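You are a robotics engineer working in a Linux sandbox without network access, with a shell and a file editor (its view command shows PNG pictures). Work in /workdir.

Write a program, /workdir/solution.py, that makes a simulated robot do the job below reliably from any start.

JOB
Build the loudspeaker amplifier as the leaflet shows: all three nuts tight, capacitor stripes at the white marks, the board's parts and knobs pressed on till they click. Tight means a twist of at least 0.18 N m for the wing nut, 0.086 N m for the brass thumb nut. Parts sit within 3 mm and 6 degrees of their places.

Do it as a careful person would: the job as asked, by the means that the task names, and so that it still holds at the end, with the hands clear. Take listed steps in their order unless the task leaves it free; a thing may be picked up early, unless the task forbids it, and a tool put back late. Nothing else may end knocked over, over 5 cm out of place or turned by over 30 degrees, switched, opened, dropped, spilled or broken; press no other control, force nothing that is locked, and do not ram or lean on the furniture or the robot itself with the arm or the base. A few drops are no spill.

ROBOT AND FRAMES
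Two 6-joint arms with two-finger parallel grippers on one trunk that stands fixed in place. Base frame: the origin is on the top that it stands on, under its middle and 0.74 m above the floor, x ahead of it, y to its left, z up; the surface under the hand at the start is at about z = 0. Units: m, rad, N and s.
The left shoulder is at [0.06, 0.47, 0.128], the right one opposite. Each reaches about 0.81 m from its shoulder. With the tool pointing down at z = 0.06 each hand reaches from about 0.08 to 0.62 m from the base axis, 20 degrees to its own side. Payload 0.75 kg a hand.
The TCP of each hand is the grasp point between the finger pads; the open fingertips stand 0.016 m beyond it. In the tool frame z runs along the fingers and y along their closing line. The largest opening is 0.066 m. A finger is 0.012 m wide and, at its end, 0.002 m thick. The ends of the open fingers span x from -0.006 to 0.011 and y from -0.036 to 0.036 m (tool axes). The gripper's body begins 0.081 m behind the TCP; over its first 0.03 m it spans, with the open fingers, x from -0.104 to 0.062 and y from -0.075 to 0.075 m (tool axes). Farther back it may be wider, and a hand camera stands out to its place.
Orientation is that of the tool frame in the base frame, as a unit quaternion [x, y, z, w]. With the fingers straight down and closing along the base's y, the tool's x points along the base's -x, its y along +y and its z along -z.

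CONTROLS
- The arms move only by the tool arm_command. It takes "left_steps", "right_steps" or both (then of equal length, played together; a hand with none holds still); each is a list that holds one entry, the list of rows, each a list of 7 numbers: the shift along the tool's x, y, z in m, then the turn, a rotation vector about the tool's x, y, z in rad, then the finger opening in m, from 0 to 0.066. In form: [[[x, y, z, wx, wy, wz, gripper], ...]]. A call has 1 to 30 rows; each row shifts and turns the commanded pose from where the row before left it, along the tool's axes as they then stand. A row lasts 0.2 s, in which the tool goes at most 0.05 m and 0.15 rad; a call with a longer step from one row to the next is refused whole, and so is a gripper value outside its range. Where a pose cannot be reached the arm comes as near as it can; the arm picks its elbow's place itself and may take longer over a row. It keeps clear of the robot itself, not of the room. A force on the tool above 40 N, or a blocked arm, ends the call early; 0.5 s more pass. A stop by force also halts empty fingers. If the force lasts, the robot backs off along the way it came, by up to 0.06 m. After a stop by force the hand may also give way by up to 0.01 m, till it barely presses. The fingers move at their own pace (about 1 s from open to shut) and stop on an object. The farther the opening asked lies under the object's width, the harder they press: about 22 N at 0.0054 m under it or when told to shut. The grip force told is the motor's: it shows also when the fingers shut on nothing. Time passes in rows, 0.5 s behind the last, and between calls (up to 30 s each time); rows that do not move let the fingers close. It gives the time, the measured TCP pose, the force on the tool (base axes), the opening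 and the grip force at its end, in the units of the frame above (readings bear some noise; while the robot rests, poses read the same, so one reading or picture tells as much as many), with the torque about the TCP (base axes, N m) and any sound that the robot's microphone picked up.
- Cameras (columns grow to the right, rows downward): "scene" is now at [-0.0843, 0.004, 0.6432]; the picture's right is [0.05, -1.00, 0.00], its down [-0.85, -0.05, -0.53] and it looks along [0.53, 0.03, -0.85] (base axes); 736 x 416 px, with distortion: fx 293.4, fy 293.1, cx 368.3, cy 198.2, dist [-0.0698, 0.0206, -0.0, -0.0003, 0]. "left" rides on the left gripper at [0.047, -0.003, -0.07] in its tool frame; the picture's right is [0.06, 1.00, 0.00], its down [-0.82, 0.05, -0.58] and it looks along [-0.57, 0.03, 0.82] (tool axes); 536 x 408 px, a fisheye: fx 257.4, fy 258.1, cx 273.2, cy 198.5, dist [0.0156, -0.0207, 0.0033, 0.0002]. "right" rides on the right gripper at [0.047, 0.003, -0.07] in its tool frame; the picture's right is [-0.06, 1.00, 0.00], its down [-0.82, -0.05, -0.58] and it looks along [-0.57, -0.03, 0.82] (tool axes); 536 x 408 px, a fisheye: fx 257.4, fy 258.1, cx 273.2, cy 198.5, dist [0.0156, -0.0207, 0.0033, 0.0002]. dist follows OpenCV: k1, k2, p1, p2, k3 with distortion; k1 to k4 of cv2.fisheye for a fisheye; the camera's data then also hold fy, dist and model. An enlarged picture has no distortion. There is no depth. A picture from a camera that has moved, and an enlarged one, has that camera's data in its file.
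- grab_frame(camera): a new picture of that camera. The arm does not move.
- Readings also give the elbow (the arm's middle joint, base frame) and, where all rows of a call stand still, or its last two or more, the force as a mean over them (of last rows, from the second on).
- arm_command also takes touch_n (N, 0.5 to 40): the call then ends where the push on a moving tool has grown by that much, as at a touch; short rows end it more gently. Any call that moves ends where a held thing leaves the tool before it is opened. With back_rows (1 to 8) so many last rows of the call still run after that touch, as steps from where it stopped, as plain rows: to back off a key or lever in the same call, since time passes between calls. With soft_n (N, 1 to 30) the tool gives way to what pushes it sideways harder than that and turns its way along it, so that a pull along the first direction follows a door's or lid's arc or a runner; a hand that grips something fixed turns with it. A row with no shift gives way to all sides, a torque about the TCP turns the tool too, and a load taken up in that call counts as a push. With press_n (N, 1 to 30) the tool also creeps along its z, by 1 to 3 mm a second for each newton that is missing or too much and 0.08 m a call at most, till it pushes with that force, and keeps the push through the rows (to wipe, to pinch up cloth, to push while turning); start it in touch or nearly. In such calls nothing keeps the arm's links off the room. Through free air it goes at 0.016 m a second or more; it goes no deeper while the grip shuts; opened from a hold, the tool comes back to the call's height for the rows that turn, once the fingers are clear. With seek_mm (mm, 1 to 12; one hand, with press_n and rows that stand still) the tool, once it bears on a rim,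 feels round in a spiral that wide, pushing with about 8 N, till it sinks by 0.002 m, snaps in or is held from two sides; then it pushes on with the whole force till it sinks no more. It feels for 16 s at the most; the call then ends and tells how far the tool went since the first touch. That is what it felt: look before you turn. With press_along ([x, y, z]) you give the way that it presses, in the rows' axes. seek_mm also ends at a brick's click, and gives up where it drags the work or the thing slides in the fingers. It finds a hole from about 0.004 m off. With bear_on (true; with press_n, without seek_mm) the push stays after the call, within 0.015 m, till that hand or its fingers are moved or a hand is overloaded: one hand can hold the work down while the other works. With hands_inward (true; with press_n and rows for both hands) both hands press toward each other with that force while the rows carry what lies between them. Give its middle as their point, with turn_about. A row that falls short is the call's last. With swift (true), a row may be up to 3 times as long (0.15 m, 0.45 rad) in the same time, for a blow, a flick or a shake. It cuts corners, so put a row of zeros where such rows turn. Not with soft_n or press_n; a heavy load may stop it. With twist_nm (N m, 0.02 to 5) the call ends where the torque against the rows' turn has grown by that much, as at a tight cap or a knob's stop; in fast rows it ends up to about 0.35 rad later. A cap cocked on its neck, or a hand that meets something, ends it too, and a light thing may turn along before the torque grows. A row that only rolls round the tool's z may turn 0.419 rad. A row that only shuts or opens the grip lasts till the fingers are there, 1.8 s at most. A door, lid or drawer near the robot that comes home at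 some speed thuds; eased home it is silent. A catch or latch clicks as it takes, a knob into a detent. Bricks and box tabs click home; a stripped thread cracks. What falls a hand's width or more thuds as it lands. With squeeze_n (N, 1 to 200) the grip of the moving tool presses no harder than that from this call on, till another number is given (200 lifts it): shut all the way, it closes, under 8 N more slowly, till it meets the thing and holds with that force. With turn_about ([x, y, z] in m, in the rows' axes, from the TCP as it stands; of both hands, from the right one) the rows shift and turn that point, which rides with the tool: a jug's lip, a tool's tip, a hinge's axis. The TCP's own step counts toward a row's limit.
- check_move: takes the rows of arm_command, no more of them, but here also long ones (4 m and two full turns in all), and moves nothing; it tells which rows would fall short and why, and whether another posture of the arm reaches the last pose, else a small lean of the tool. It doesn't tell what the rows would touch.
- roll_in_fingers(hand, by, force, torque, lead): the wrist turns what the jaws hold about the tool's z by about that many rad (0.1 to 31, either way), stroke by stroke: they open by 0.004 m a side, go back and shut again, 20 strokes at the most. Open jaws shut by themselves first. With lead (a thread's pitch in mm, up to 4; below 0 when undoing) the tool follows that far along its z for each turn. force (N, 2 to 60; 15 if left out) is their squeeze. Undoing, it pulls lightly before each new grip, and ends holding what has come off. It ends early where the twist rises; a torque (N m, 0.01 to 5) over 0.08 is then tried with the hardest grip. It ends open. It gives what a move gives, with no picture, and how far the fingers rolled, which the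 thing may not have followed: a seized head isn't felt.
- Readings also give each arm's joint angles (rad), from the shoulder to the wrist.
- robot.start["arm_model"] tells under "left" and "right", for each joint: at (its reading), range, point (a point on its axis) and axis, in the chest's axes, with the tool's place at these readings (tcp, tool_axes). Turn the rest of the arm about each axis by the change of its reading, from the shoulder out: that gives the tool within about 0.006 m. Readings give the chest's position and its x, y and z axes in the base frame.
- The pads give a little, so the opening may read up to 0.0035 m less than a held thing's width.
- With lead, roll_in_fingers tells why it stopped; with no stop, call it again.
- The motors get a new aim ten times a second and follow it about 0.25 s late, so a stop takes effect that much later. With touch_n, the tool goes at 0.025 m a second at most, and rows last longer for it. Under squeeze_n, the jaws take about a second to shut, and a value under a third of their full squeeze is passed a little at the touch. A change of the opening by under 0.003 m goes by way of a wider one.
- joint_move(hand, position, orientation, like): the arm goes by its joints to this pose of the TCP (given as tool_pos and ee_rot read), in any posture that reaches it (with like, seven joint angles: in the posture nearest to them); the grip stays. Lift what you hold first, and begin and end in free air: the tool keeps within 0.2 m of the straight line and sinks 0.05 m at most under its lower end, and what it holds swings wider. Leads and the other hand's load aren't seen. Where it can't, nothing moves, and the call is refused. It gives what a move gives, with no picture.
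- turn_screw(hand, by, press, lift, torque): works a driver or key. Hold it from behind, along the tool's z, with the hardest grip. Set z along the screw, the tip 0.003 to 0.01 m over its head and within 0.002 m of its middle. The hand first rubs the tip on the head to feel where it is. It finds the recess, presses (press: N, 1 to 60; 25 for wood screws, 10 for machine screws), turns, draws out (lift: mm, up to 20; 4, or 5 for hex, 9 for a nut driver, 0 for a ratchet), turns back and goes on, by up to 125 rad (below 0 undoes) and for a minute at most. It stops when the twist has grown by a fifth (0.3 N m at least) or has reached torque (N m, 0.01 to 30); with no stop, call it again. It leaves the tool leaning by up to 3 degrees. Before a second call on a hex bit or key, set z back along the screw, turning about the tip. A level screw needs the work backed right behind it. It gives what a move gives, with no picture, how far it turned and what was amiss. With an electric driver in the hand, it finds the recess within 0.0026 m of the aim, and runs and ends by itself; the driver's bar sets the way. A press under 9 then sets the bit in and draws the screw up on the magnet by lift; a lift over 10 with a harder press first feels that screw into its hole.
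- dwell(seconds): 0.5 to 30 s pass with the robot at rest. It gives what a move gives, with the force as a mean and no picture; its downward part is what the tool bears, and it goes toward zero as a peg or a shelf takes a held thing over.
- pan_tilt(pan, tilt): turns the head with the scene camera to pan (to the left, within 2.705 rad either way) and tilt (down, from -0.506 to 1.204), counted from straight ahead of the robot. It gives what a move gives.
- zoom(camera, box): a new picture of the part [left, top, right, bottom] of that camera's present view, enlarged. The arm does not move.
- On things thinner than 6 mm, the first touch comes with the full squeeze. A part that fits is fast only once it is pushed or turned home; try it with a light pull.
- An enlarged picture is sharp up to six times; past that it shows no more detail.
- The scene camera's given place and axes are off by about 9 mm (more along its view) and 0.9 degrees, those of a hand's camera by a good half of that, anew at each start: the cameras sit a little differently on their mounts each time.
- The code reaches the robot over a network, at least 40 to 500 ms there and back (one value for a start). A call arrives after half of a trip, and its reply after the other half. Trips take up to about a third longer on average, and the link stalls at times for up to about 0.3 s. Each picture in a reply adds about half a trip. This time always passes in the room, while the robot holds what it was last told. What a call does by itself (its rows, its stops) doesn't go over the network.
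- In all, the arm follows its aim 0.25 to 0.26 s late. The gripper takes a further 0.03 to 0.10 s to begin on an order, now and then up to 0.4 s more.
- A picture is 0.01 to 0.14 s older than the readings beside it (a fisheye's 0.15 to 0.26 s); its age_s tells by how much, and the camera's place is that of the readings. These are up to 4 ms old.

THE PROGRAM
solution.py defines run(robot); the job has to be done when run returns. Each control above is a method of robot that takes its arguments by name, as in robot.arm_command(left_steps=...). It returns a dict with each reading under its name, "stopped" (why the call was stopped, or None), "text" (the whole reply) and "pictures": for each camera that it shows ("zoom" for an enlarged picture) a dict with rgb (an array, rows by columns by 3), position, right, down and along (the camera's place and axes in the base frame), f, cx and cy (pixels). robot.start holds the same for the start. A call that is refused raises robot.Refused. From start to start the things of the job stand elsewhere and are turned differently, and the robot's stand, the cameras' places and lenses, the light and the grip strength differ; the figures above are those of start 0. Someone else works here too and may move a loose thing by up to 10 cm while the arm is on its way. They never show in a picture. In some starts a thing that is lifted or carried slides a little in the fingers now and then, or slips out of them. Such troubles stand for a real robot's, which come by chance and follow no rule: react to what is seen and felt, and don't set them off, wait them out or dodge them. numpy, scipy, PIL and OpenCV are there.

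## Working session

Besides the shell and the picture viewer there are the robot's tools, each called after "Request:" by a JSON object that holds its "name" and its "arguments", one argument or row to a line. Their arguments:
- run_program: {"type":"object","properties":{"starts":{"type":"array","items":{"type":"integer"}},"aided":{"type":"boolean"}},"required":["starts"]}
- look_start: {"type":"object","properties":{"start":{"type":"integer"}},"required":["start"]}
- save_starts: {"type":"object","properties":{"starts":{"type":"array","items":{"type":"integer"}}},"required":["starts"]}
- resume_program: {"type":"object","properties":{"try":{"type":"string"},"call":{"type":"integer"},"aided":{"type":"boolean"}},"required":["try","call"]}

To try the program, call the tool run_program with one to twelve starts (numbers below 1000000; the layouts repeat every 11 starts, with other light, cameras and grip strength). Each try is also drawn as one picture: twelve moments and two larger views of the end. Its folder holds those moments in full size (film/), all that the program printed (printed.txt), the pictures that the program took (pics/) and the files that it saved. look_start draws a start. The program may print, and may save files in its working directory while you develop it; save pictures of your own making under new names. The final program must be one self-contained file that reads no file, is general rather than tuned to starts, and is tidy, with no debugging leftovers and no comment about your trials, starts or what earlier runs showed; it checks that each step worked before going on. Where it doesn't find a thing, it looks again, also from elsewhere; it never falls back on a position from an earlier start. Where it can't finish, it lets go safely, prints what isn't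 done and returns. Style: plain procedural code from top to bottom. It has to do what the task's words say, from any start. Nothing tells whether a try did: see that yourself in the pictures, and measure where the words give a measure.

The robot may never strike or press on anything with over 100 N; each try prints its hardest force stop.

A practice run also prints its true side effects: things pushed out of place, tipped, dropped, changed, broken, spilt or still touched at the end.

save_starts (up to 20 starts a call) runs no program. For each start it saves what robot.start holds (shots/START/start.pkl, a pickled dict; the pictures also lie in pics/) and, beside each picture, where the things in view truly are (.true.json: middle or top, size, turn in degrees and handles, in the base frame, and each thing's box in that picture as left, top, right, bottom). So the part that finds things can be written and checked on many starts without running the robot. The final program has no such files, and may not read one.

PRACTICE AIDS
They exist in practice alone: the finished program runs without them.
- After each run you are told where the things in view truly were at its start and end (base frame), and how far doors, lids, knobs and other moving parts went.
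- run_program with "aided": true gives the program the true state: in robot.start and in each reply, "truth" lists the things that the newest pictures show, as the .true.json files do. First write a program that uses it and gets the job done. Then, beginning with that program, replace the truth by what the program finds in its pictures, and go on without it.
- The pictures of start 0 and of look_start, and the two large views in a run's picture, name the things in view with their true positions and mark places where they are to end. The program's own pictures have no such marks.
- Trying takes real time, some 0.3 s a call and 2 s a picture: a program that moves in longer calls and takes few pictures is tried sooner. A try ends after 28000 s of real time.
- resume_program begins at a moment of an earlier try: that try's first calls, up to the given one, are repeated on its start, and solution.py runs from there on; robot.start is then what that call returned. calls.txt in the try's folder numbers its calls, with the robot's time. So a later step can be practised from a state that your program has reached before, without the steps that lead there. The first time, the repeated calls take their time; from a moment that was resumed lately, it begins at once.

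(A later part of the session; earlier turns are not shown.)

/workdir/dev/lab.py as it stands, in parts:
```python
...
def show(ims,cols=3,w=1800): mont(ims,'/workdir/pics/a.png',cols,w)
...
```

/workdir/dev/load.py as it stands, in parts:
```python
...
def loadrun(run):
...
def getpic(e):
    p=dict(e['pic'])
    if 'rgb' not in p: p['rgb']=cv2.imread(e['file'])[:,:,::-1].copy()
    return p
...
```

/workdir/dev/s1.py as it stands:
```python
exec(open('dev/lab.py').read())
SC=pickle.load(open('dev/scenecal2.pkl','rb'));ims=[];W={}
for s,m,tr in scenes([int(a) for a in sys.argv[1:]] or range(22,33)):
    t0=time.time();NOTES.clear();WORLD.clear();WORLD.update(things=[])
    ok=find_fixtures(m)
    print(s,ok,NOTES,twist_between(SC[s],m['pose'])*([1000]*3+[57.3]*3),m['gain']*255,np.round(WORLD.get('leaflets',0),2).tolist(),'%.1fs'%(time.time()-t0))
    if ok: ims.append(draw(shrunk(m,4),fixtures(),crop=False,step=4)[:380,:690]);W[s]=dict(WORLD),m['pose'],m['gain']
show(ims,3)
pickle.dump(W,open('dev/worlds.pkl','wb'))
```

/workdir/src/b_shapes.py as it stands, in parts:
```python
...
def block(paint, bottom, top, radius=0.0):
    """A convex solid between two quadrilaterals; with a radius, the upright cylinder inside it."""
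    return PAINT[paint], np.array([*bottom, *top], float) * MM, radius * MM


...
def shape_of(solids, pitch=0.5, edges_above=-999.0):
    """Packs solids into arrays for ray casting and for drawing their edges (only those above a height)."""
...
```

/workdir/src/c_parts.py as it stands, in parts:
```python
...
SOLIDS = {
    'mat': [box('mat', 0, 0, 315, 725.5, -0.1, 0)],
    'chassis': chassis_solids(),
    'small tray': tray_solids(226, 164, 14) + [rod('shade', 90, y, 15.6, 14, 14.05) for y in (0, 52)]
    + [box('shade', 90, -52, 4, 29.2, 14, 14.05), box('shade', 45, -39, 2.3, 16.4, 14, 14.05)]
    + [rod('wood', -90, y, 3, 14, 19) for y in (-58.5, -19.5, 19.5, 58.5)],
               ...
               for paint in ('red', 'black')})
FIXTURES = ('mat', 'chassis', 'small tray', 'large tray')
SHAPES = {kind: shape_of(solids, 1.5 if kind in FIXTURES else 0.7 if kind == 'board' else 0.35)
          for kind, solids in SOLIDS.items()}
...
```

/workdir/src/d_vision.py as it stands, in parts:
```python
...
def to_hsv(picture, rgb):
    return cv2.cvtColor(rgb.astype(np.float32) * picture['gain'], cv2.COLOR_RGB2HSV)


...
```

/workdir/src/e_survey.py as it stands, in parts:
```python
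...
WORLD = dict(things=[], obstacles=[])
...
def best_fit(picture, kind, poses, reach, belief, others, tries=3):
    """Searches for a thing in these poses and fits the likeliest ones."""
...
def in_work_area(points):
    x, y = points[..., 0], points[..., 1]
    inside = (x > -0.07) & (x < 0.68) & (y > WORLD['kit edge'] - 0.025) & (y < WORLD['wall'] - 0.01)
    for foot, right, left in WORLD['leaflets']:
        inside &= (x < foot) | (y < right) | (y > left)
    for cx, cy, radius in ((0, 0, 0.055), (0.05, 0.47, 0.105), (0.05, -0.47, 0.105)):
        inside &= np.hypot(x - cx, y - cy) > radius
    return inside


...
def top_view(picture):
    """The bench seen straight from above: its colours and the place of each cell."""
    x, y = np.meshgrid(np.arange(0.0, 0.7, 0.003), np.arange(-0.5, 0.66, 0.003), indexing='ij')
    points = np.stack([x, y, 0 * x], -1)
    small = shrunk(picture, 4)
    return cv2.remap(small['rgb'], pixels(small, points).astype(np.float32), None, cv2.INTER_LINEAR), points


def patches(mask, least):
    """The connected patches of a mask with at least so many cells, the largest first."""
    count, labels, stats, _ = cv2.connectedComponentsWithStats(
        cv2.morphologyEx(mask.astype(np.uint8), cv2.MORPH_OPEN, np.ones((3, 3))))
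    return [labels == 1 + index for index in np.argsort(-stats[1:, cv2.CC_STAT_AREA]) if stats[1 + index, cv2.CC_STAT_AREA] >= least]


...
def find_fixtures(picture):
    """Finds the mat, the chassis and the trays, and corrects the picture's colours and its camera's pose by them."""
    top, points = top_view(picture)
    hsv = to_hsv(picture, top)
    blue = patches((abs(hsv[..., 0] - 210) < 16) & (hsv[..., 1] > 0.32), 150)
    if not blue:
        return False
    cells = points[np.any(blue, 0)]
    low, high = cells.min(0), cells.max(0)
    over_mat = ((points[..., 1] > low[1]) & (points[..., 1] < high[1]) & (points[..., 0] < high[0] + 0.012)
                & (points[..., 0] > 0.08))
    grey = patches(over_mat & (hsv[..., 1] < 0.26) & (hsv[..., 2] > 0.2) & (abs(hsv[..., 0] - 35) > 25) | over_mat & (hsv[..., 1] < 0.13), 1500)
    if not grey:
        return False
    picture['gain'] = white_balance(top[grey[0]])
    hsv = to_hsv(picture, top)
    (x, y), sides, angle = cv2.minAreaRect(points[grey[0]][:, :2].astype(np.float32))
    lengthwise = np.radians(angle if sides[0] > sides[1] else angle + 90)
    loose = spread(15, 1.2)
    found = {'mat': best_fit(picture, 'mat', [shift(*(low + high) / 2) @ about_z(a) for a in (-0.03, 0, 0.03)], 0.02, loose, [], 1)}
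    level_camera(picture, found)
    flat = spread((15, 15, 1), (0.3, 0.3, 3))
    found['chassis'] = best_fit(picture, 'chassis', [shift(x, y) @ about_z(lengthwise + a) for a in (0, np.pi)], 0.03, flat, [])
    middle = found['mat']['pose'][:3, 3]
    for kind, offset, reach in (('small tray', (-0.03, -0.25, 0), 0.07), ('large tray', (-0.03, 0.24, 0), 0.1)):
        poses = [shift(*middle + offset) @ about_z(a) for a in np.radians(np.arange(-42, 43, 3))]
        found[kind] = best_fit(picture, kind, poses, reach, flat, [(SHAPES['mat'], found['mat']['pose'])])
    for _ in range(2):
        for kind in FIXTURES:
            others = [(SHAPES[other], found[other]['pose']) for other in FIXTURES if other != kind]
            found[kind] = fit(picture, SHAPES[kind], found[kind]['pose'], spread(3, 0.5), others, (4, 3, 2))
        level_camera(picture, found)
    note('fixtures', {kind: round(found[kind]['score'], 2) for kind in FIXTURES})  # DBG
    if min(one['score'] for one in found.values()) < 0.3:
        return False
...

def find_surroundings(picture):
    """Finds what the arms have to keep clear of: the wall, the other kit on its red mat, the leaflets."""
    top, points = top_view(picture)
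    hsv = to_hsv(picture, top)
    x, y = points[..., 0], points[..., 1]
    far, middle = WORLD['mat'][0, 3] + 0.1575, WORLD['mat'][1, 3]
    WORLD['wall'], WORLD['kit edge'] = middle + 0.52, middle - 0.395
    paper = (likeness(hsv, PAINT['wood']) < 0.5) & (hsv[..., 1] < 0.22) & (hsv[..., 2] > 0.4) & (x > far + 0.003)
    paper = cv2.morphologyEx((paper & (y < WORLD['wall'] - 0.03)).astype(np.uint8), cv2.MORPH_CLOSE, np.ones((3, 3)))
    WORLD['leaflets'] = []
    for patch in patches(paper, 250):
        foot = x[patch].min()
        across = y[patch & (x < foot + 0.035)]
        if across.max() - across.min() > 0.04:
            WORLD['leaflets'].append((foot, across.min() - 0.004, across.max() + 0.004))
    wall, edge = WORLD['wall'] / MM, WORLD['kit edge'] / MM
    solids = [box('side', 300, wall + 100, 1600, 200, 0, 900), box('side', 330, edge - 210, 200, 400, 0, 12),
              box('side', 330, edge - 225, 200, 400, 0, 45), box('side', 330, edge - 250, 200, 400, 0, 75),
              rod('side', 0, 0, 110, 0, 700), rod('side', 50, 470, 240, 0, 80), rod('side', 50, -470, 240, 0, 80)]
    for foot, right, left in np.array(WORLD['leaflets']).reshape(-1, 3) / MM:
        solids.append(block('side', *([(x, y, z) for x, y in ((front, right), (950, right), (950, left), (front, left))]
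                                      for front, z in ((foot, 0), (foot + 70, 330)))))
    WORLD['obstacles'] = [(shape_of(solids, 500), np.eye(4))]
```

View /workdir/pics/a.png

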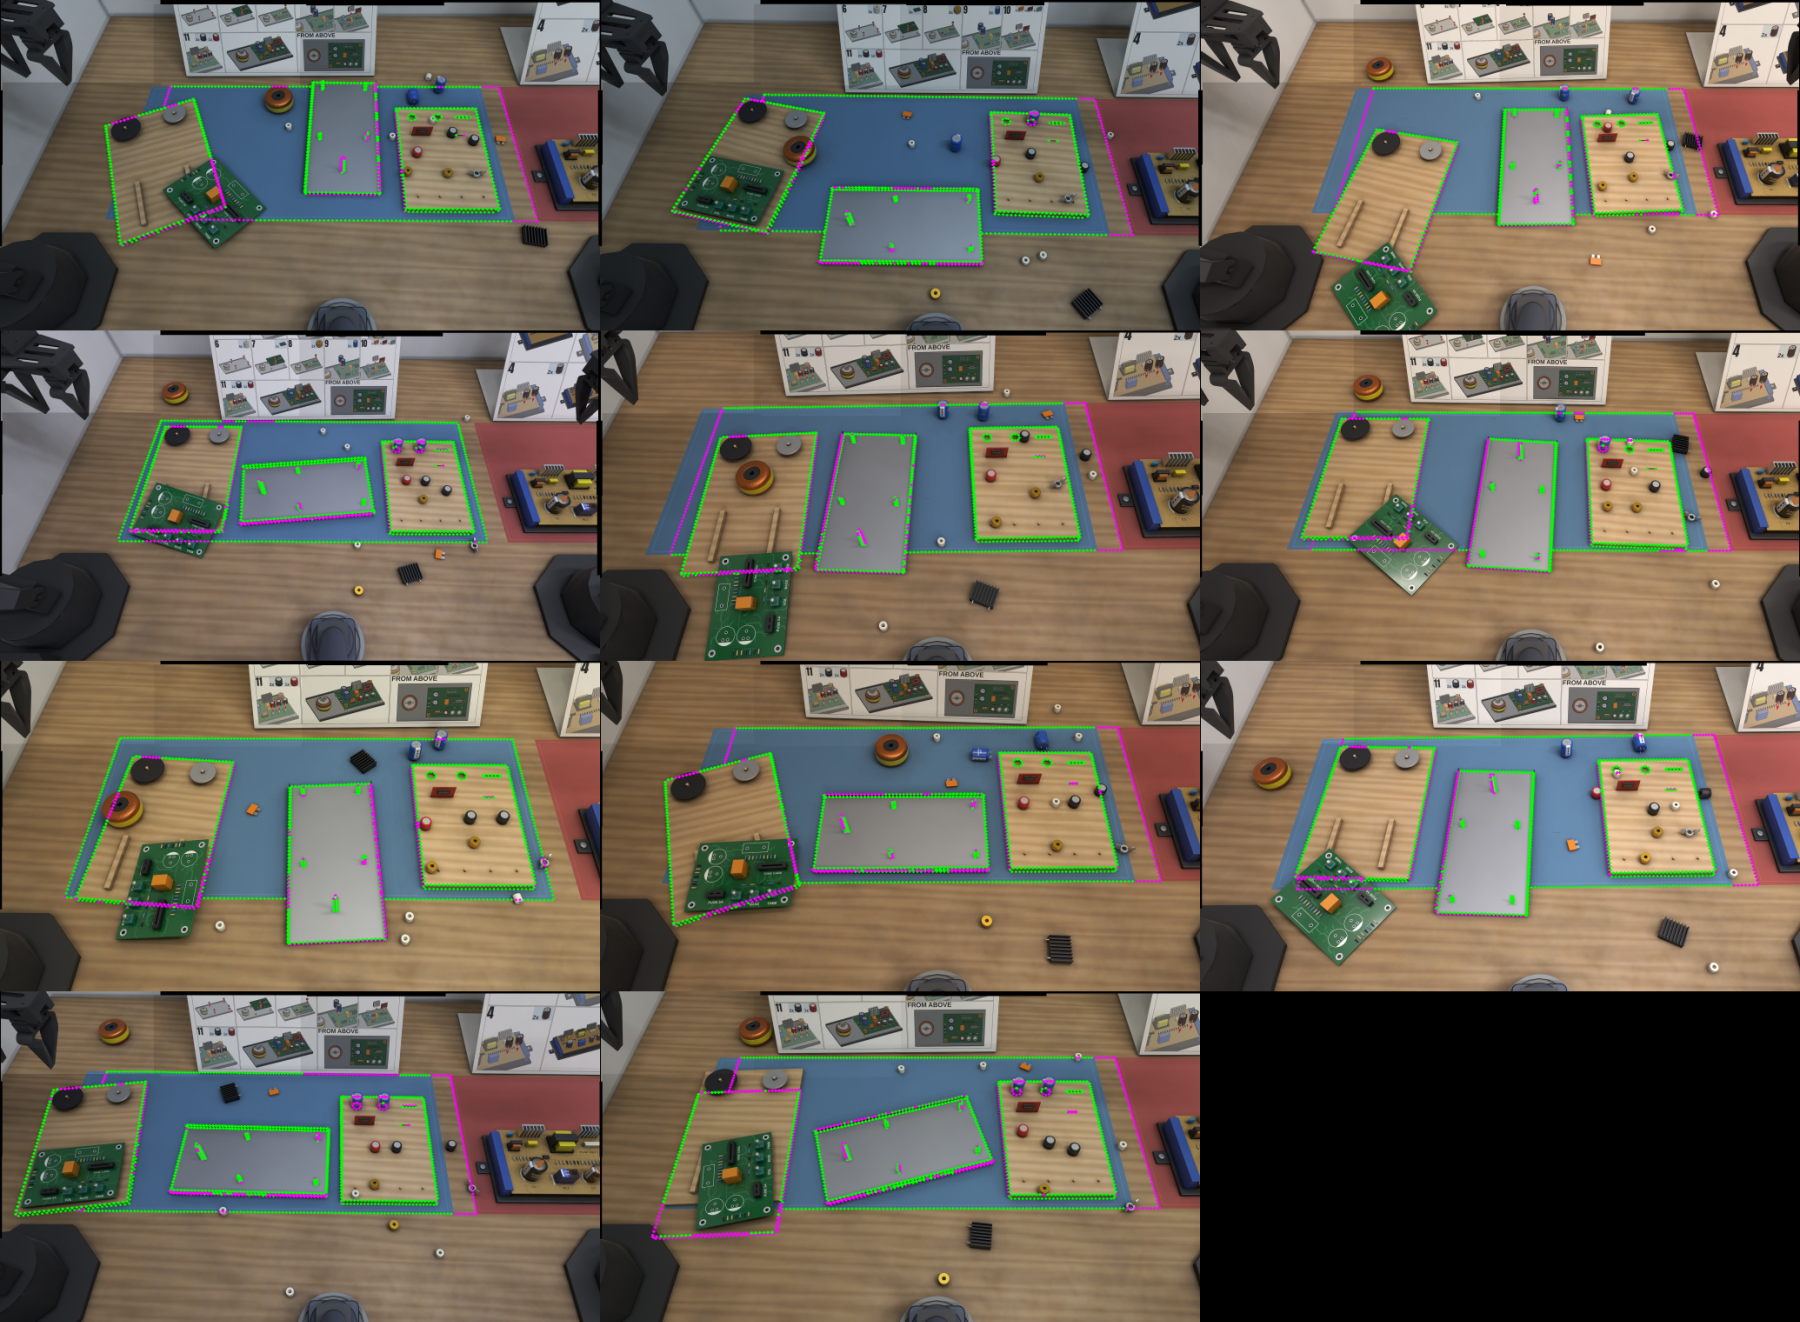

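```bash
cd /workdir && cat dev/load.py dev/tab.py dev/mont.py dev/a6.py && python3 dev/tab.py | head -70
```

```text
import pickle,glob,json,cv2,numpy as np
def loadrun(run):
    d=sorted(glob.glob('/workdir/runs/%s*'%run))[-1]
    L=pickle.load(open(d+'/log.pkl','rb'))
    files=sorted(f for f in glob.glob(d+'/pics/*.png') if not f.split('/')[-1].startswith('000'))
    P=[e for e in L if e['kind']=='pic']
    assert len(P)==len(files),(len(P),len(files))
    for e,f in zip(P,files):
        e['pic']=list(e['pics'].values())[0];e['file']=f
    return L,P
def getpic(e):
    p=dict(e['pic'])
    if 'rgb' not in p: p['rgb']=cv2.imread(e['file'])[:,:,::-1].copy()
    return p
def mosaic(tiles,f=None):
    f=f or min(t['f'] for t in tiles)
    lo=np.min([[-t['cx']/t['f'],-t['cy']/t['f']] for t in tiles],0);hi=np.max([[(t['rgb'].shape[1]-t['cx'])/t['f'],(t['rgb'].shape[0]-t['cy'])/t['f']] for t in tiles],0)
    W,H=((hi-lo)*f).astype(int);cx,cy=-lo*f
    im=np.zeros((H,W,3),'u1')
    for t in tiles:
        s=f/t['f'];M=np.array([[s,0,cx-s*t['cx']],[0,s,cy-s*t['cy']]])
        cv2.warpAffine(t['rgb'],M,(W,H),im,cv2.INTER_LINEAR,cv2.BORDER_TRANSPARENT)
    return dict(tiles[0],rgb=im,f=f,cx=cx,cy=cy)
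import json,numpy as np
for s in range(11):
    seen={}
    for c in ['scene','left','right']:
        for t in json.load(open(f'shots/{s}/pics/000_{c}.true.json'))['things']:
            seen[(t['name'],tuple(t['centre']))]=t
    o=[]
    for k in sorted(seen):
        t=seen[k];c=t['centre'];rl=np.hypot(c[0]-.06,c[1]-.47);rr=np.hypot(c[0]-.06,c[1]+.47)
        o.append('%s(%d,%d,%d y%d%s %s%s)'%(t['name'].split()[-1][:5],c[0]*1e3,c[1]*1e3,t['foot_top_z'][0]*1e3,t['yaw'],' t%d'%t['tilt'] if t['tilt'] else '','L' if rl<.585 else '','R' if rr<.585 else ''))
    print(s,' '.join(o))
import sys,cv2,numpy as np
def mont(ims,out,cols=3,w=None):
    H=max(i.shape[0] for i in ims);W=max(i.shape[1] for i in ims)
    ims=[cv2.copyMakeBorder(i,0,H-i.shape[0],0,W-i.shape[1],0) for i in ims]
    while len(ims)%cols: ims.append(ims[0]*0)
    M=np.vstack([np.hstack(ims[i:i+cols]) for i in range(0,len(ims),cols)])
    if w and M.shape[1]>w: M=cv2.resize(M,None,fx=w/M.shape[1],fy=w/M.shape[1],interpolation=cv2.INTER_AREA)
    cv2.imwrite(out,M)
if __name__=='__main__':
    mont([cv2.imread(f) for f in sys.argv[3:]],'/workdir/pics/a.png',int(sys.argv[1]),int(sys.argv[2]))
exec(open('/workdir/dev/base.py').read())
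from scipy.optimize import least_squares
D=[d for d in pickle.load(open('/workdir/dev/cal10.pkl','rb')) if d[4]>=9]
h='left'
X=np.mean([inv(d[2])@d[1] for d in D],0);print(X, np.std([(inv(d[2])@d[1])[:3,3] for d in D],0)*1000)
def grav(h,q):
    T,P,A=chain(h,q);w=P[3];e=P[2];s=P[0]
    M=[(1,0.79,s+0.7*(e-s)),(2,0.32,e+0.35*(w-e)),(3,0.41,e+0.85*(w-e)),(4,0.115,w+0.047*T[:3,2]),(5,0.42+0.1,(T@[-0.034,0,-0.105,1])[:3]),(5,0.18,(T@[0,0,-0.05,1])[:3])]
    return np.array([sum(np.cross(c-P[i],[0,0,-9.81*m])@A[i] for j,m,c in M if j>=i) for i in range(6)])
G=[grav(h,d[3]) for d in D]
print(np.min(G,0),np.max(G,0))
def fit(use):
    def f(x):
        r=[]
        for (W,Cr,T,q,n),g in zip(D,G):
            dq=x[12:18]*use[0]+x[18:24]*g*use[1]+x[24:30]*np.tanh(g/0.02)*use[2]
            E=inv(TT(rm(x[3:6]),x[:3]+[0.234,0.313,0.02])@TT(None,[-.234,-.313,-.02])@W)@fk(h,q+dq)@inv(T)@Cr@TT(rm(x[9:12]),x[6:9])
            r+=[*E[:3,3]*1000/0.3,*np.degrees(rv(E))/0.1]
        return np.r_[r,x[:3]/0.0005,x[3:5]/0.0002,x[5]/0.005,x[6:9]/0.005,x[9:12]/0.01,x[12:30]/0.03]
    o=least_squares(f,np.zeros(30));r=o.fun[:len(D)*6].reshape(-1,6)*([.3]*3+[.1]*3)
    sd=np.sqrt(np.diag(inv(o.jac.T@o.jac)))
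    print(use,'rms',r.std(0).round(2));x=o.x
    print(' board',x[:3]*1000,np.degrees(x[3:6]).round(2),'cam',(x[6:9]*1000).round(2),np.degrees(x[9:12]).round(2))
    for n,i in(('off',12),('comp',18),('play',24)): print(' ',n,np.degrees(x[i:i+6]).round(2),'+-',np.degrees(sd[i:i+6]).round(2))
    return r
fit([1,0,0]);fit([1,1,0]);r=fit([1,1,1]);print(r.round(2))
0 chass(375,-3,0 y-1 LR) sink(163,-329,0 y-100 t90 R) capac(465,-152,-2 y89 t90 R) capac(493,-210,0 y-150 R) nut(275,-195,14 y-90 R) nut(278,-121,14 y-94 R) disc(412,340,20 y-67 L) board(224,225,0 y-133 t9 L) card(365,-156,8 y-90 R) trans(454,132,0 y179 L) pad(374,428,20 y-67 L) space(367,-101,0 y85 R) space(391,108,0 y-73 L) space(398,-182,14 y-150 R) space(530,-193,-2 y69 t90 R) nut(275,-247,14 y-90 R)
1 chass(202,58,0 y-90 LR) sink(71,-240,0 y126 t90 R) capac(368,-37,0 y150 R) capac(427,-194,8 y-92 R) nut(85,0,0 y147 LR) nut(292,-190,14 y-92 R) disc(422,286,20 y-102 L) board(263,370,18 y-102 L) card(383,-153,8 y-92 R) trans(343,262,8 y-5 L) pad(442,380,20 y-102 L) space(140,-149,0 y107 R) space(149,-179,0 y82 R) space(374,51,0 y-20 L) space(401,-352,0 y174 R) nut(250,-236,14 y-67 R)
2 chass(301,-2,0 y1 LR) sink(351,-329,0 y72 t90 R) capac(466,-220,0 y-43 R) capac(475,-65,0 y-94 R) nut(239,-129,14 y30 R) nut(258,-190,14 y-88 R) disc(319,210,20 y-101 L) board(35,245,0 y42 t7 L) card(346,-147,8 y-88 R) trans(552,369,0 y33 L) pad(336,305,20 y-101 L) space(158,-213,0 y-32 R) space(188,-331,0 y179 R) space(428,-161,-3 y-103 t90 R) space(476,131,0 y47 L) nut(263,-263,14 y69 R)
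3 chass(305,57,0 y-85 LR) sink(123,-144,0 y105 t90 R) capac(410,-195,8 y-90 R) capac(410,-143,8 y-90 R) nut(93,-46,0 y-11 LR) nut(275,-184,14 y-22 R) disc(443,262,20 y-90 L) board(226,304,0 y-107 t15 L) card(365,-156,8 y-90 R) trans(585,399,0 y93 L) pad(443,358,20 y-90 L) space(181,-47,0 y84 LR) space(421,-31,0 y-16 R) space(469,25,0 y-175 ) space(514,-327,0 y-118 R) nut(180,-274,0 y-180 R)
4 chass(291,113,0 y-3 L) sink(116,-69,0 y68 t90 LR) capac(469,-90,0 y163 R) capac(475,-12,0 y-6 ) nut(231,-95,14 y-81 t5 R) nut(285,-165,14 y-23 R) disc(393,268,20 y-88 L) board(106,276,0 y4 t7 L) card(365,-106,8 y-90 R) trans(321,313,8 y-88 L) pad(389,364,20 y-88 L) space(73,78,0 y83 LR) space(204,-7,0 y-67 LR) space(328,-273,0 y37 R) space(529,-141,0 y31 R) nut(303,-205,14 y117 R)
5 chass(289,29,0 y176 LR) sink(416,-300,0 y166 t90 R) capac(400,-139,8 y-92 R) capac(488,-58,0 y-70 ) nut(263,-186,14 y-92 R) nut(265,-134,14 y-92 R) disc(443,260,20 y-90 L) board(198,218,0 y53 t8 L) card(354,-151,8 y-92 R) trans(562,359,0 y-58 L) pad(443,356,20 y-90 L) space(32,-102,0 y-148 LR) space(128,-299,0 y126 R) space(341,-191,14 y120 R) space(411,-193,14 y-44 R) nut(251,-286,0 y64 R)
6 chass(259,22,0 y3 LR) sink(448,-30,0 y-141 t90 ) capac(461,-119,0 y13 R) capac(486,-166,0 y-34 R) nut(232,-125,14 y-172 R) nut(275,-195,14 y-90 R) disc(409,245,20 y-94 L) board(199,269,8 y179 t11 L) card(365,-156,8 y-90 R) trans(332,361,8 y167 L) pad(416,341,20 y-94 L) space(127,-80,0 y-127 LR) space(145,180,0 y132 L) space(160,-88,0 y-107 LR) space(190,-249,-2 y-79 t90 R) nut(249,-302,0 y-42 R)
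7 chass(275,55,0 y-90 LR) sink(85,-170,0 y-3 t90 R) capac(432,-82,-2 y-3 t90 R) capac(462,-194,-4 y89 t90 R) nut(125,-71,0 y-115 LR) nut(241,-187,14 y163 R) disc(390,326,20 y-70 L) board(198,290,18 y-87 L) card(365,-156,8 y-90 R) trans(438,80,0 y155 L) pad(357,417,20 y-70 L) space(321,-196,14 y130 R) space(475,-263,0 y145 R) space(475,-1,0 y-112 ) space(549,-235,0 y-129 R) nut(243,-297,0 y77 R)
8 chass(280,80,0 y178 L) sink(117,-198,0 y-116 t90 R) capac(458,-54,0 y13 R) capac(474,-195,-2 y91 t90 R) nut(228,-169,14 y85 t5 R) nut(275,-195,14 y-90 R) disc(437,239,20 y-92 L) board(161,309,0 y52 t8 L) card(365,-156,8 y-90 R) trans(409,480,0 y148 L) pad(440,335,20 y-92 L) space(64,-244,0 y103 R) space(207,-306,0 y-156 R) space(326,-233,14 y19 R) space(396,-141,14 y-76 R) nut(275,-247,14 y-90 R)
9 chass(288,147,0 y-91 L) sink(446,210,0 y-158 t90 L) capac(410,-95,8 y-90 R) capac(410,-43,8 y-90 R) nut(165,-99,0 y66 LR) nut(234,-70,14 y-47 t5 LR) disc(429,424,20 y-82 L) board(251,449,18 y-82 L) card(365,-56,8 y-90 R) trans(608,489,0 y-31 L) pad(416,519,20 y-82 L) space(58,66,0 y73 LR) space(119,-170,0 y27 R) space(188,187,0 y55 L) space(215,-36,14 y89 LR) nut(236,-243,0 y-150 R)
10 chass(298,57,0 y-74 LR) sink(144,-63,0 y-6 t90 LR) capac(410,-195,8 y-90 R) capac(410,-143,8 y-90 R) nut(80,-10,0 y-119 LR) nut(212,-164,14 y-61 R) disc(432,291,20 y-88 L) board(234,313,18 y13 L) card(365,-156,8 y-90 R) trans(561,357,0 y85 L) pad(429,387,20 y-88 L) space(300,-310,0 y63 R) space(469,66,0 y12 L) space(478,-87,0 y-156 R) space(500,-270,0 y140 R) nut(190,-297,0 y127 R)
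```

View /workdir/start0/pics/000_scene.png

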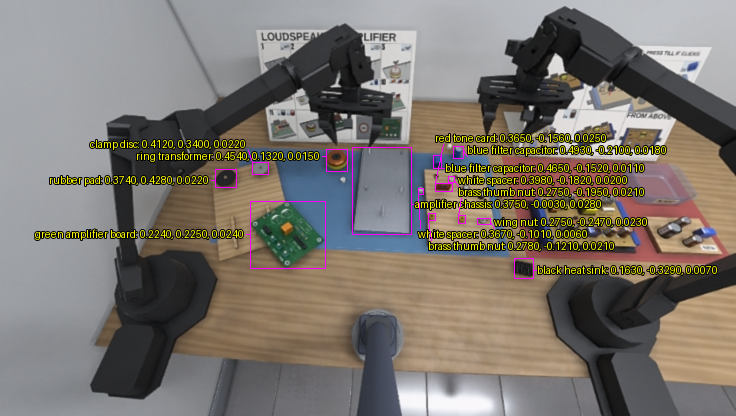

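```bash
cd /workdir && cat > dev/s2.py <<'EOF'
exec(open('dev/lab.py').read())
ims=[]
for s in (22,25,27,31):
    L,P=loadrun('010_start%d'%s);ims.append(cv2.resize(getpic(P[0])['rgb'][:,:,::-1],None,fx=1.25,fy=1.25))
show(ims,2,1900)
EOF
python3 dev/s2.py; python3 - <<'EOF'
import json
for s in (0,3,9):
  for c in ['scene','left','right']:
    d=json.load(open(f'/workdir/shots/{s}/pics/000_{c}.true.json'))
    print(s,c,[k for k in d],[t['name'] for t in d['things']])
EOF
```

```text
0 scene ['time_s', 'things'] ['amplifier chassis', 'rubber pad', 'ring transformer', 'clamp disc', 'green amplifier board', 'white spacer', 'white spacer', 'white spacer', 'white spacer', 'wing nut', 'brass thumb nut', 'blue filter capacitor', 'brass thumb nut', 'blue filter capacitor', 'black heat sink', 'red tone card']
0 left ['time_s', 'things'] ['amplifier chassis', 'rubber pad', 'ring transformer', 'clamp disc', 'green amplifier board', 'white spacer', 'white spacer', 'white spacer', 'white spacer', 'wing nut', 'brass thumb nut', 'blue filter capacitor', 'brass thumb nut', 'blue filter capacitor', 'black heat sink', 'red tone card']
0 right ['time_s', 'things'] ['amplifier chassis', 'rubber pad', 'ring transformer', 'clamp disc', 'green amplifier board', 'white spacer', 'white spacer', 'white spacer', 'white spacer', 'wing nut', 'brass thumb nut', 'blue filter capacitor', 'brass thumb nut', 'blue filter capacitor', 'black heat sink', 'red tone card']
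3 scene ['time_s', 'things'] ['amplifier chassis', 'rubber pad', 'ring transformer', 'clamp disc', 'green amplifier board', 'white spacer', 'white spacer', 'white spacer', 'white spacer', 'wing nut', 'brass thumb nut', 'blue filter capacitor', 'brass thumb nut', 'blue filter capacitor', 'black heat sink', 'red tone card']
3 left ['time_s', 'things'] ['amplifier chassis', 'rubber pad', 'ring transformer', 'clamp disc', 'green amplifier board', 'white spacer', 'white spacer', 'white spacer', 'white spacer', 'wing nut', 'brass thumb nut', 'blue filter capacitor', 'brass thumb nut', 'blue filter capacitor', 'black heat sink', 'red tone card']
3 right ['time_s', 'things'] ['amplifier chassis', 'rubber pad', 'ring transformer', 'clamp disc', 'green amplifier board', 'white spacer', 'white spacer', 'white spacer', 'white spacer', 'wing nut', 'brass thumb nut', 'blue filter capacitor', 'brass thumb nut', 'blue filter capacitor', 'black heat sink', 'red tone card']
9 scene ['time_s', 'things'] ['amplifier chassis', 'rubber pad', 'ring transformer', 'clamp disc', 'green amplifier board', 'white spacer', 'white spacer', 'white spacer', 'white spacer', 'wing nut', 'brass thumb nut', 'blue filter capacitor', 'brass thumb nut', 'blue filter capacitor', 'black heat sink', 'red tone card']
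9 left ['time_s', 'things'] ['amplifier chassis', 'rubber pad', 'ring transformer', 'clamp disc', 'green amplifier board', 'white spacer', 'white spacer', 'white spacer', 'white spacer', 'wing nut', 'brass thumb nut', 'blue filter capacitor', 'brass thumb nut', 'blue filter capacitor', 'black heat sink', 'red tone card']
9 right ['time_s', 'things'] ['amplifier chassis', 'rubber pad', 'ring transformer', 'clamp disc', 'green amplifier board', 'white spacer', 'white spacer', 'white spacer', 'white spacer', 'wing nut', 'brass thumb nut', 'blue filter capacitor', 'brass thumb nut', 'blue filter capacitor', 'black heat sink', 'red tone card']
```

View /workdir/pics/a.png

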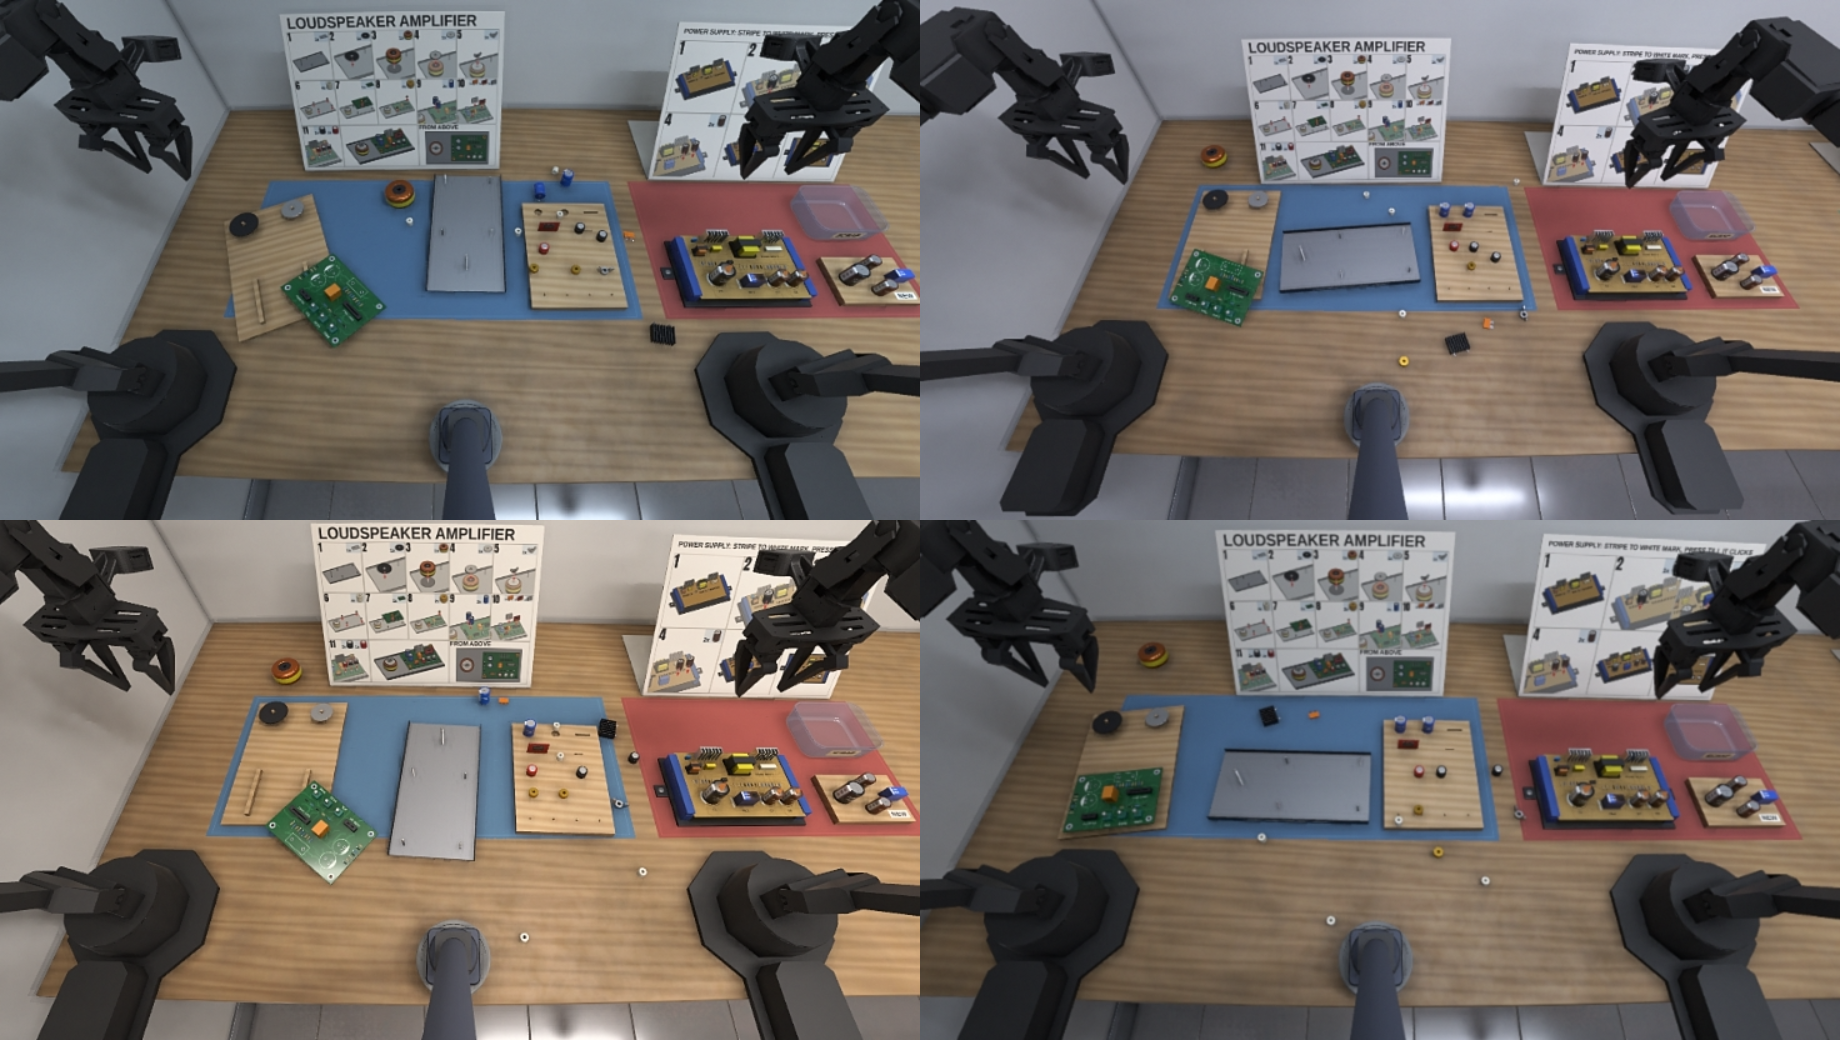

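```bash
cd /workdir && cat > dev/s3.py <<'EOF'
exec(open('dev/lab.py').read())
SC=pickle.load(open('dev/scenecal2.pkl','rb'));W=pickle.load(open('dev/worlds.pkl','rb'))
D={22:((0,0),[(305,170),(501,167),(280,14),(505,12),(650,178),(680,23),(628,181),(608,181),(669,238),(675,305),(229,108)]),25:((920,0),[(1262,183),(1443,182),(1241,38),(1451,38),(1543,186),(1570,43),(1525,187),(1507,187),(1560,236),(1564,298),(1161,118)]),
27:((0,520),[(330,685),(531,688),(311,524),(544,525),(642,695),(673,535),(622,698),(603,698),(661,757),(665,828),(213,622)]),31:((920,520),[(1237,694),(1443,695),(1216,531),(1455,532),(1519,696),(1543,535),(1497,698),(1478,698),(1534,757),(1536,828),(1102,622)])}
for s,(o,pts) in D.items():
    L,P=loadrun('010_start%d'%s);p=P[0]['pic'];K=np.array([[p['f'],0,p['cx']],[0,p['fy'],p['cy']],[0,0,1]])
    u=cv2.undistortPoints(((np.array(pts,float)-o+.5)/1.25-.5)[:,None],K,np.array(p['dist'],float))[:,0]
    r=np.c_[u,np.ones(len(u))]@SC[s][:3,:3].T;e=SC[s][:3,3]
    g=e+r*(-e[2]/r[:,2:])
    ty=lambda i,y:e+r[i]*(y-e[1])/r[i,1]
    print(s,'mat',W[s][0]['mat'][:2,3],'BL',g[0,:2],'BR',g[1,:2],'TL',ty(2,g[0,1]),'R BL',g[4,:2],'R TL',ty(5,g[4,1]),'red',g[6,:2],'blue',g[7,:2],'psu',g[9,:2],'wall',g[10,:2])
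EOF
python3 dev/s3.py
```

```text
22 mat [0.342 0.009] BL [0.536 0.35 ] BR [ 0.543 -0.078] TL [0.69  0.35  0.261] R BL [ 0.514 -0.398] R TL [ 0.666 -0.398  0.257] red [ 0.504 -0.348] blue [ 0.504 -0.304] psu [ 0.215 -0.368] wall [0.753 0.595]
25 mat [0.349 0.065] BL [0.51 0.27] BR [ 0.514 -0.155] TL [0.649 0.27  0.269] R BL [ 0.505 -0.394] R TL [ 0.661 -0.394  0.261] red [ 0.501 -0.349] blue [ 0.5   -0.306] psu [ 0.213 -0.364] wall [0.753 0.594]
27 mat [0.349 0.028] BL [0.534 0.264] BR [ 0.525 -0.159] TL [0.696 0.264 0.255] R BL [ 0.508 -0.393] R TL [ 0.659 -0.393  0.26 ] red [ 0.499 -0.348] blue [ 0.499 -0.307] psu [ 0.205 -0.359] wall [0.747 0.587]
31 mat [0.354 0.124] BL [0.508 0.289] BR [ 0.51  -0.134] TL [0.659 0.289 0.259] R BL [ 0.511 -0.293] R TL [ 0.662 -0.293  0.259] red [ 0.504 -0.246] blue [ 0.503 -0.206] psu [ 0.212 -0.27 ] wall [0.739 0.663]
```

```bash
cd /workdir && python3 - <<'EOF'
import re
p='src/e_survey.py';s=open(p).read()
i=s.index('def find_surroundings')
s=s[:i]+'''def find_surroundings(picture):
    """Finds what the arms have to keep clear of: the wall, the other kit on its red mat, the leaflets."""
    top, points = top_view(picture)
    x, y = points[:, 0, 0], points[0, :, 1]
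    far, middle = WORLD['mat'][0, 3] + 0.1575, WORLD['mat'][1, 3]
    WORLD['wall'], WORLD['kit edge'] = middle + 0.52, middle - 0.405
    paper = to_hsv(picture, top)[..., 1] < 0.16
    strip = paper[(x > far + 0.045) & (x < far + 0.065)].mean(0) * (y > WORLD['kit edge']) * (y < WORLD['wall'] - 0.03)
    centre = y[np.convolve(strip, np.ones(int(0.436 / (y[1] - y[0]))), 'same').argmax()]
    foot = x[((paper[:, abs(y - centre) < 0.2].mean(1) > 0.15) & (x > far) | (x > far + 0.04)).argmax()]
    WORLD['leaflets'] = [(foot, centre - 0.218, centre + 0.218), (far + 0.003, middle - 0.88, middle - 0.448)]
    wall, edge = WORLD['wall'] / MM, WORLD['kit edge'] / MM
    solids = [box('side', 300, wall + 100, 1600, 200, 0, 900), box('side', 295, edge - 210, 180, 400, 0, 12),
              box('side', 295, edge - 230, 180, 400, 0, 45), box('side', 295, edge - 270, 180, 400, 0, 80),
              rod('side', 0, 0, 110, 0, 700), rod('side', 50, 470, 240, 0, 80), rod('side', 50, -470, 240, 0, 80)]
    for foot, right, left in np.array(WORLD['leaflets']) / MM:
        solids.append(block('side', *([(x, y, z) for x, y in ((front, right), (950, right), (950, left), (front, left))]
                                      for front, z in ((foot, 0), (foot + 148, 265)))))
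    WORLD['obstacles'] = [(shape_of(solids, 500), np.eye(4))]
'''
s=s.replace("""blue = patches((abs(hsv[..., 0] - 210) < 16) & (hsv[..., 1] > 0.32), 150)
    if not blue:
        return False
    cells = points[np.any(blue, 0)]
    low, high = cells.min(0), cells.max(0)
""","""blue = patches((abs(hsv[..., 0] - 207) < 14) & (hsv[..., 1] > 0.32) & (points[..., 1] > -0.34), 150)
    if not blue:
        return False
    cells = points[np.any(blue, 0)]
    low, high = cells.min(0), cells.max(0)
""")
s=s.replace("for a in (-0.03, 0, 0.03)], 0.02, loose, [], 1)}","for a in (-0.03, 0, 0.03)], 0.08, loose, [], 1)}")
s=s.replace("""        found[kind] = best_fit(picture, kind, poses, reach, flat, [(SHAPES['mat'], found['mat']['pose'])])""",
"""        found[kind] = best_fit(picture, 'stocked tray' if kind == 'large tray' else kind, poses, reach, flat,
                               [(SHAPES['mat'], found['mat']['pose'])])""")
s=s.replace("inside = (x > -0.07) & (x < 0.68) & (y > WORLD['kit edge'] - 0.025)","inside = (x > -0.07) & (x < 0.68) & (y > WORLD['kit edge'] - 0.02)")
open(p,'w').write(s)
p='src/c_parts.py';s=open(p).read()
s=s.replace("FIXTURES = ('mat',","SOLIDS['stocked tray'] = SOLIDS['large tray'] + [rod('black', 98, 48, 56, 20, 23), rod('grey', 98, -48, 44, 20, 23)]\nFIXTURES = ('mat',")
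s=s.replace("1.5 if kind in FIXTURES else","1.5 if kind in FIXTURES + ('stocked tray',) else")
open(p,'w').write(s)
EOF
python3 dev/s1.py
```

```text
22 True [('fixtures', {'mat': 0.81, 'chassis': 0.69, 'small tray': 0.93, 'large tray': 0.55})] [-5.195 -7.721  1.621  0.037  0.042 -0.166] [1.389 1.252 1.122] [[0.5, -0.08, 0.35], [0.5, -0.83, -0.4]] 5.1s
23 True [('fixtures', {'mat': 0.89, 'chassis': 0.75, 'small tray': 0.83, 'large tray': 0.66})] [-19.699   3.473   1.694   0.004   0.016  -0.318] [1.349 1.199 1.062] [[0.49, -0.23, 0.21], [0.49, -0.82, -0.39]] 6.0s
24 True [('fixtures', {'mat': 0.88, 'chassis': 0.66, 'small tray': 0.86, 'large tray': 0.71})] [ 8.209  9.188  1.07   0.038  0.027 -0.756] [0.893 0.911 0.911] [[0.51, -0.17, 0.27], [0.52, -0.82, -0.39]] 5.6s
25 True [('fixtures', {'mat': 0.85, 'chassis': 0.69, 'small tray': 0.84, 'large tray': 0.77})] [2.934 4.511 1.569 0.02  0.013 0.337] [1.159 1.096 0.974] [[0.51, -0.14, 0.29], [0.51, -0.82, -0.38]] 4.6s
26 True [('fixtures', {'mat': 0.89, 'chassis': 0.66, 'small tray': 0.97, 'large tray': 0.72})] [ 1.161 -2.702  0.401  0.013 -0.016  0.794] [1.189 1.189 1.15 ] [[0.5, -0.11, 0.32], [0.51, -0.77, -0.34]] 6.7s
27 True [('fixtures', {'mat': 0.81, 'chassis': 0.61, 'small tray': 0.85, 'large tray': 0.77})] [ 1.162  7.832  1.493 -0.004 -0.061  0.399] [0.929 0.954 0.954] [[0.53, -0.15, 0.29], [0.51, -0.81, -0.38]] 5.8s
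28 True [('fixtures', {'mat': 0.89, 'chassis': 0.63, 'small tray': 0.95, 'large tray': 0.69})] [ -4.712 -10.116   0.833  -0.028  -0.002  -0.432] [0.911 0.905 0.935] [[0.5, -0.27, 0.17], [0.5, -0.84, -0.4]] 6.7s
29 True [('fixtures', {'mat': 0.89, 'chassis': 0.67, 'small tray': 0.9, 'large tray': 0.53})] [15.955  1.353  1.233  0.01   0.018  0.423] [1.055 1.087 1.113] [[0.53, -0.17, 0.26], [0.52, -0.82, -0.39]] 8.2s
30 True [('fixtures', {'mat': 0.83, 'chassis': 0.63, 'small tray': 0.97, 'large tray': 0.82})] [1.292 0.148 0.619 0.016 0.038 0.062] [0.866 0.871 0.84 ] [[0.51, -0.22, 0.21], [0.51, -0.82, -0.39]] 8.0s
31 True [('fixtures', {'mat': 0.69, 'chassis': 0.67, 'small tray': 0.88, 'large tray': 0.7})] [10.577  9.346  3.756 -0.113  0.32  -0.273] [1.275 1.199 1.087] [[0.51, -0.14, 0.3], [0.52, -0.72, -0.28]] 4.7s
32 True [('fixtures', {'mat': 0.83, 'chassis': 0.66, 'small tray': 0.83, 'large tray': 0.62})] [4.998 1.984 1.479 0.039 0.016 0.064] [1.131 1.091 1.062] [[0.51, -0.11, 0.32], [0.51, -0.82, -0.39]] 7.8s
```

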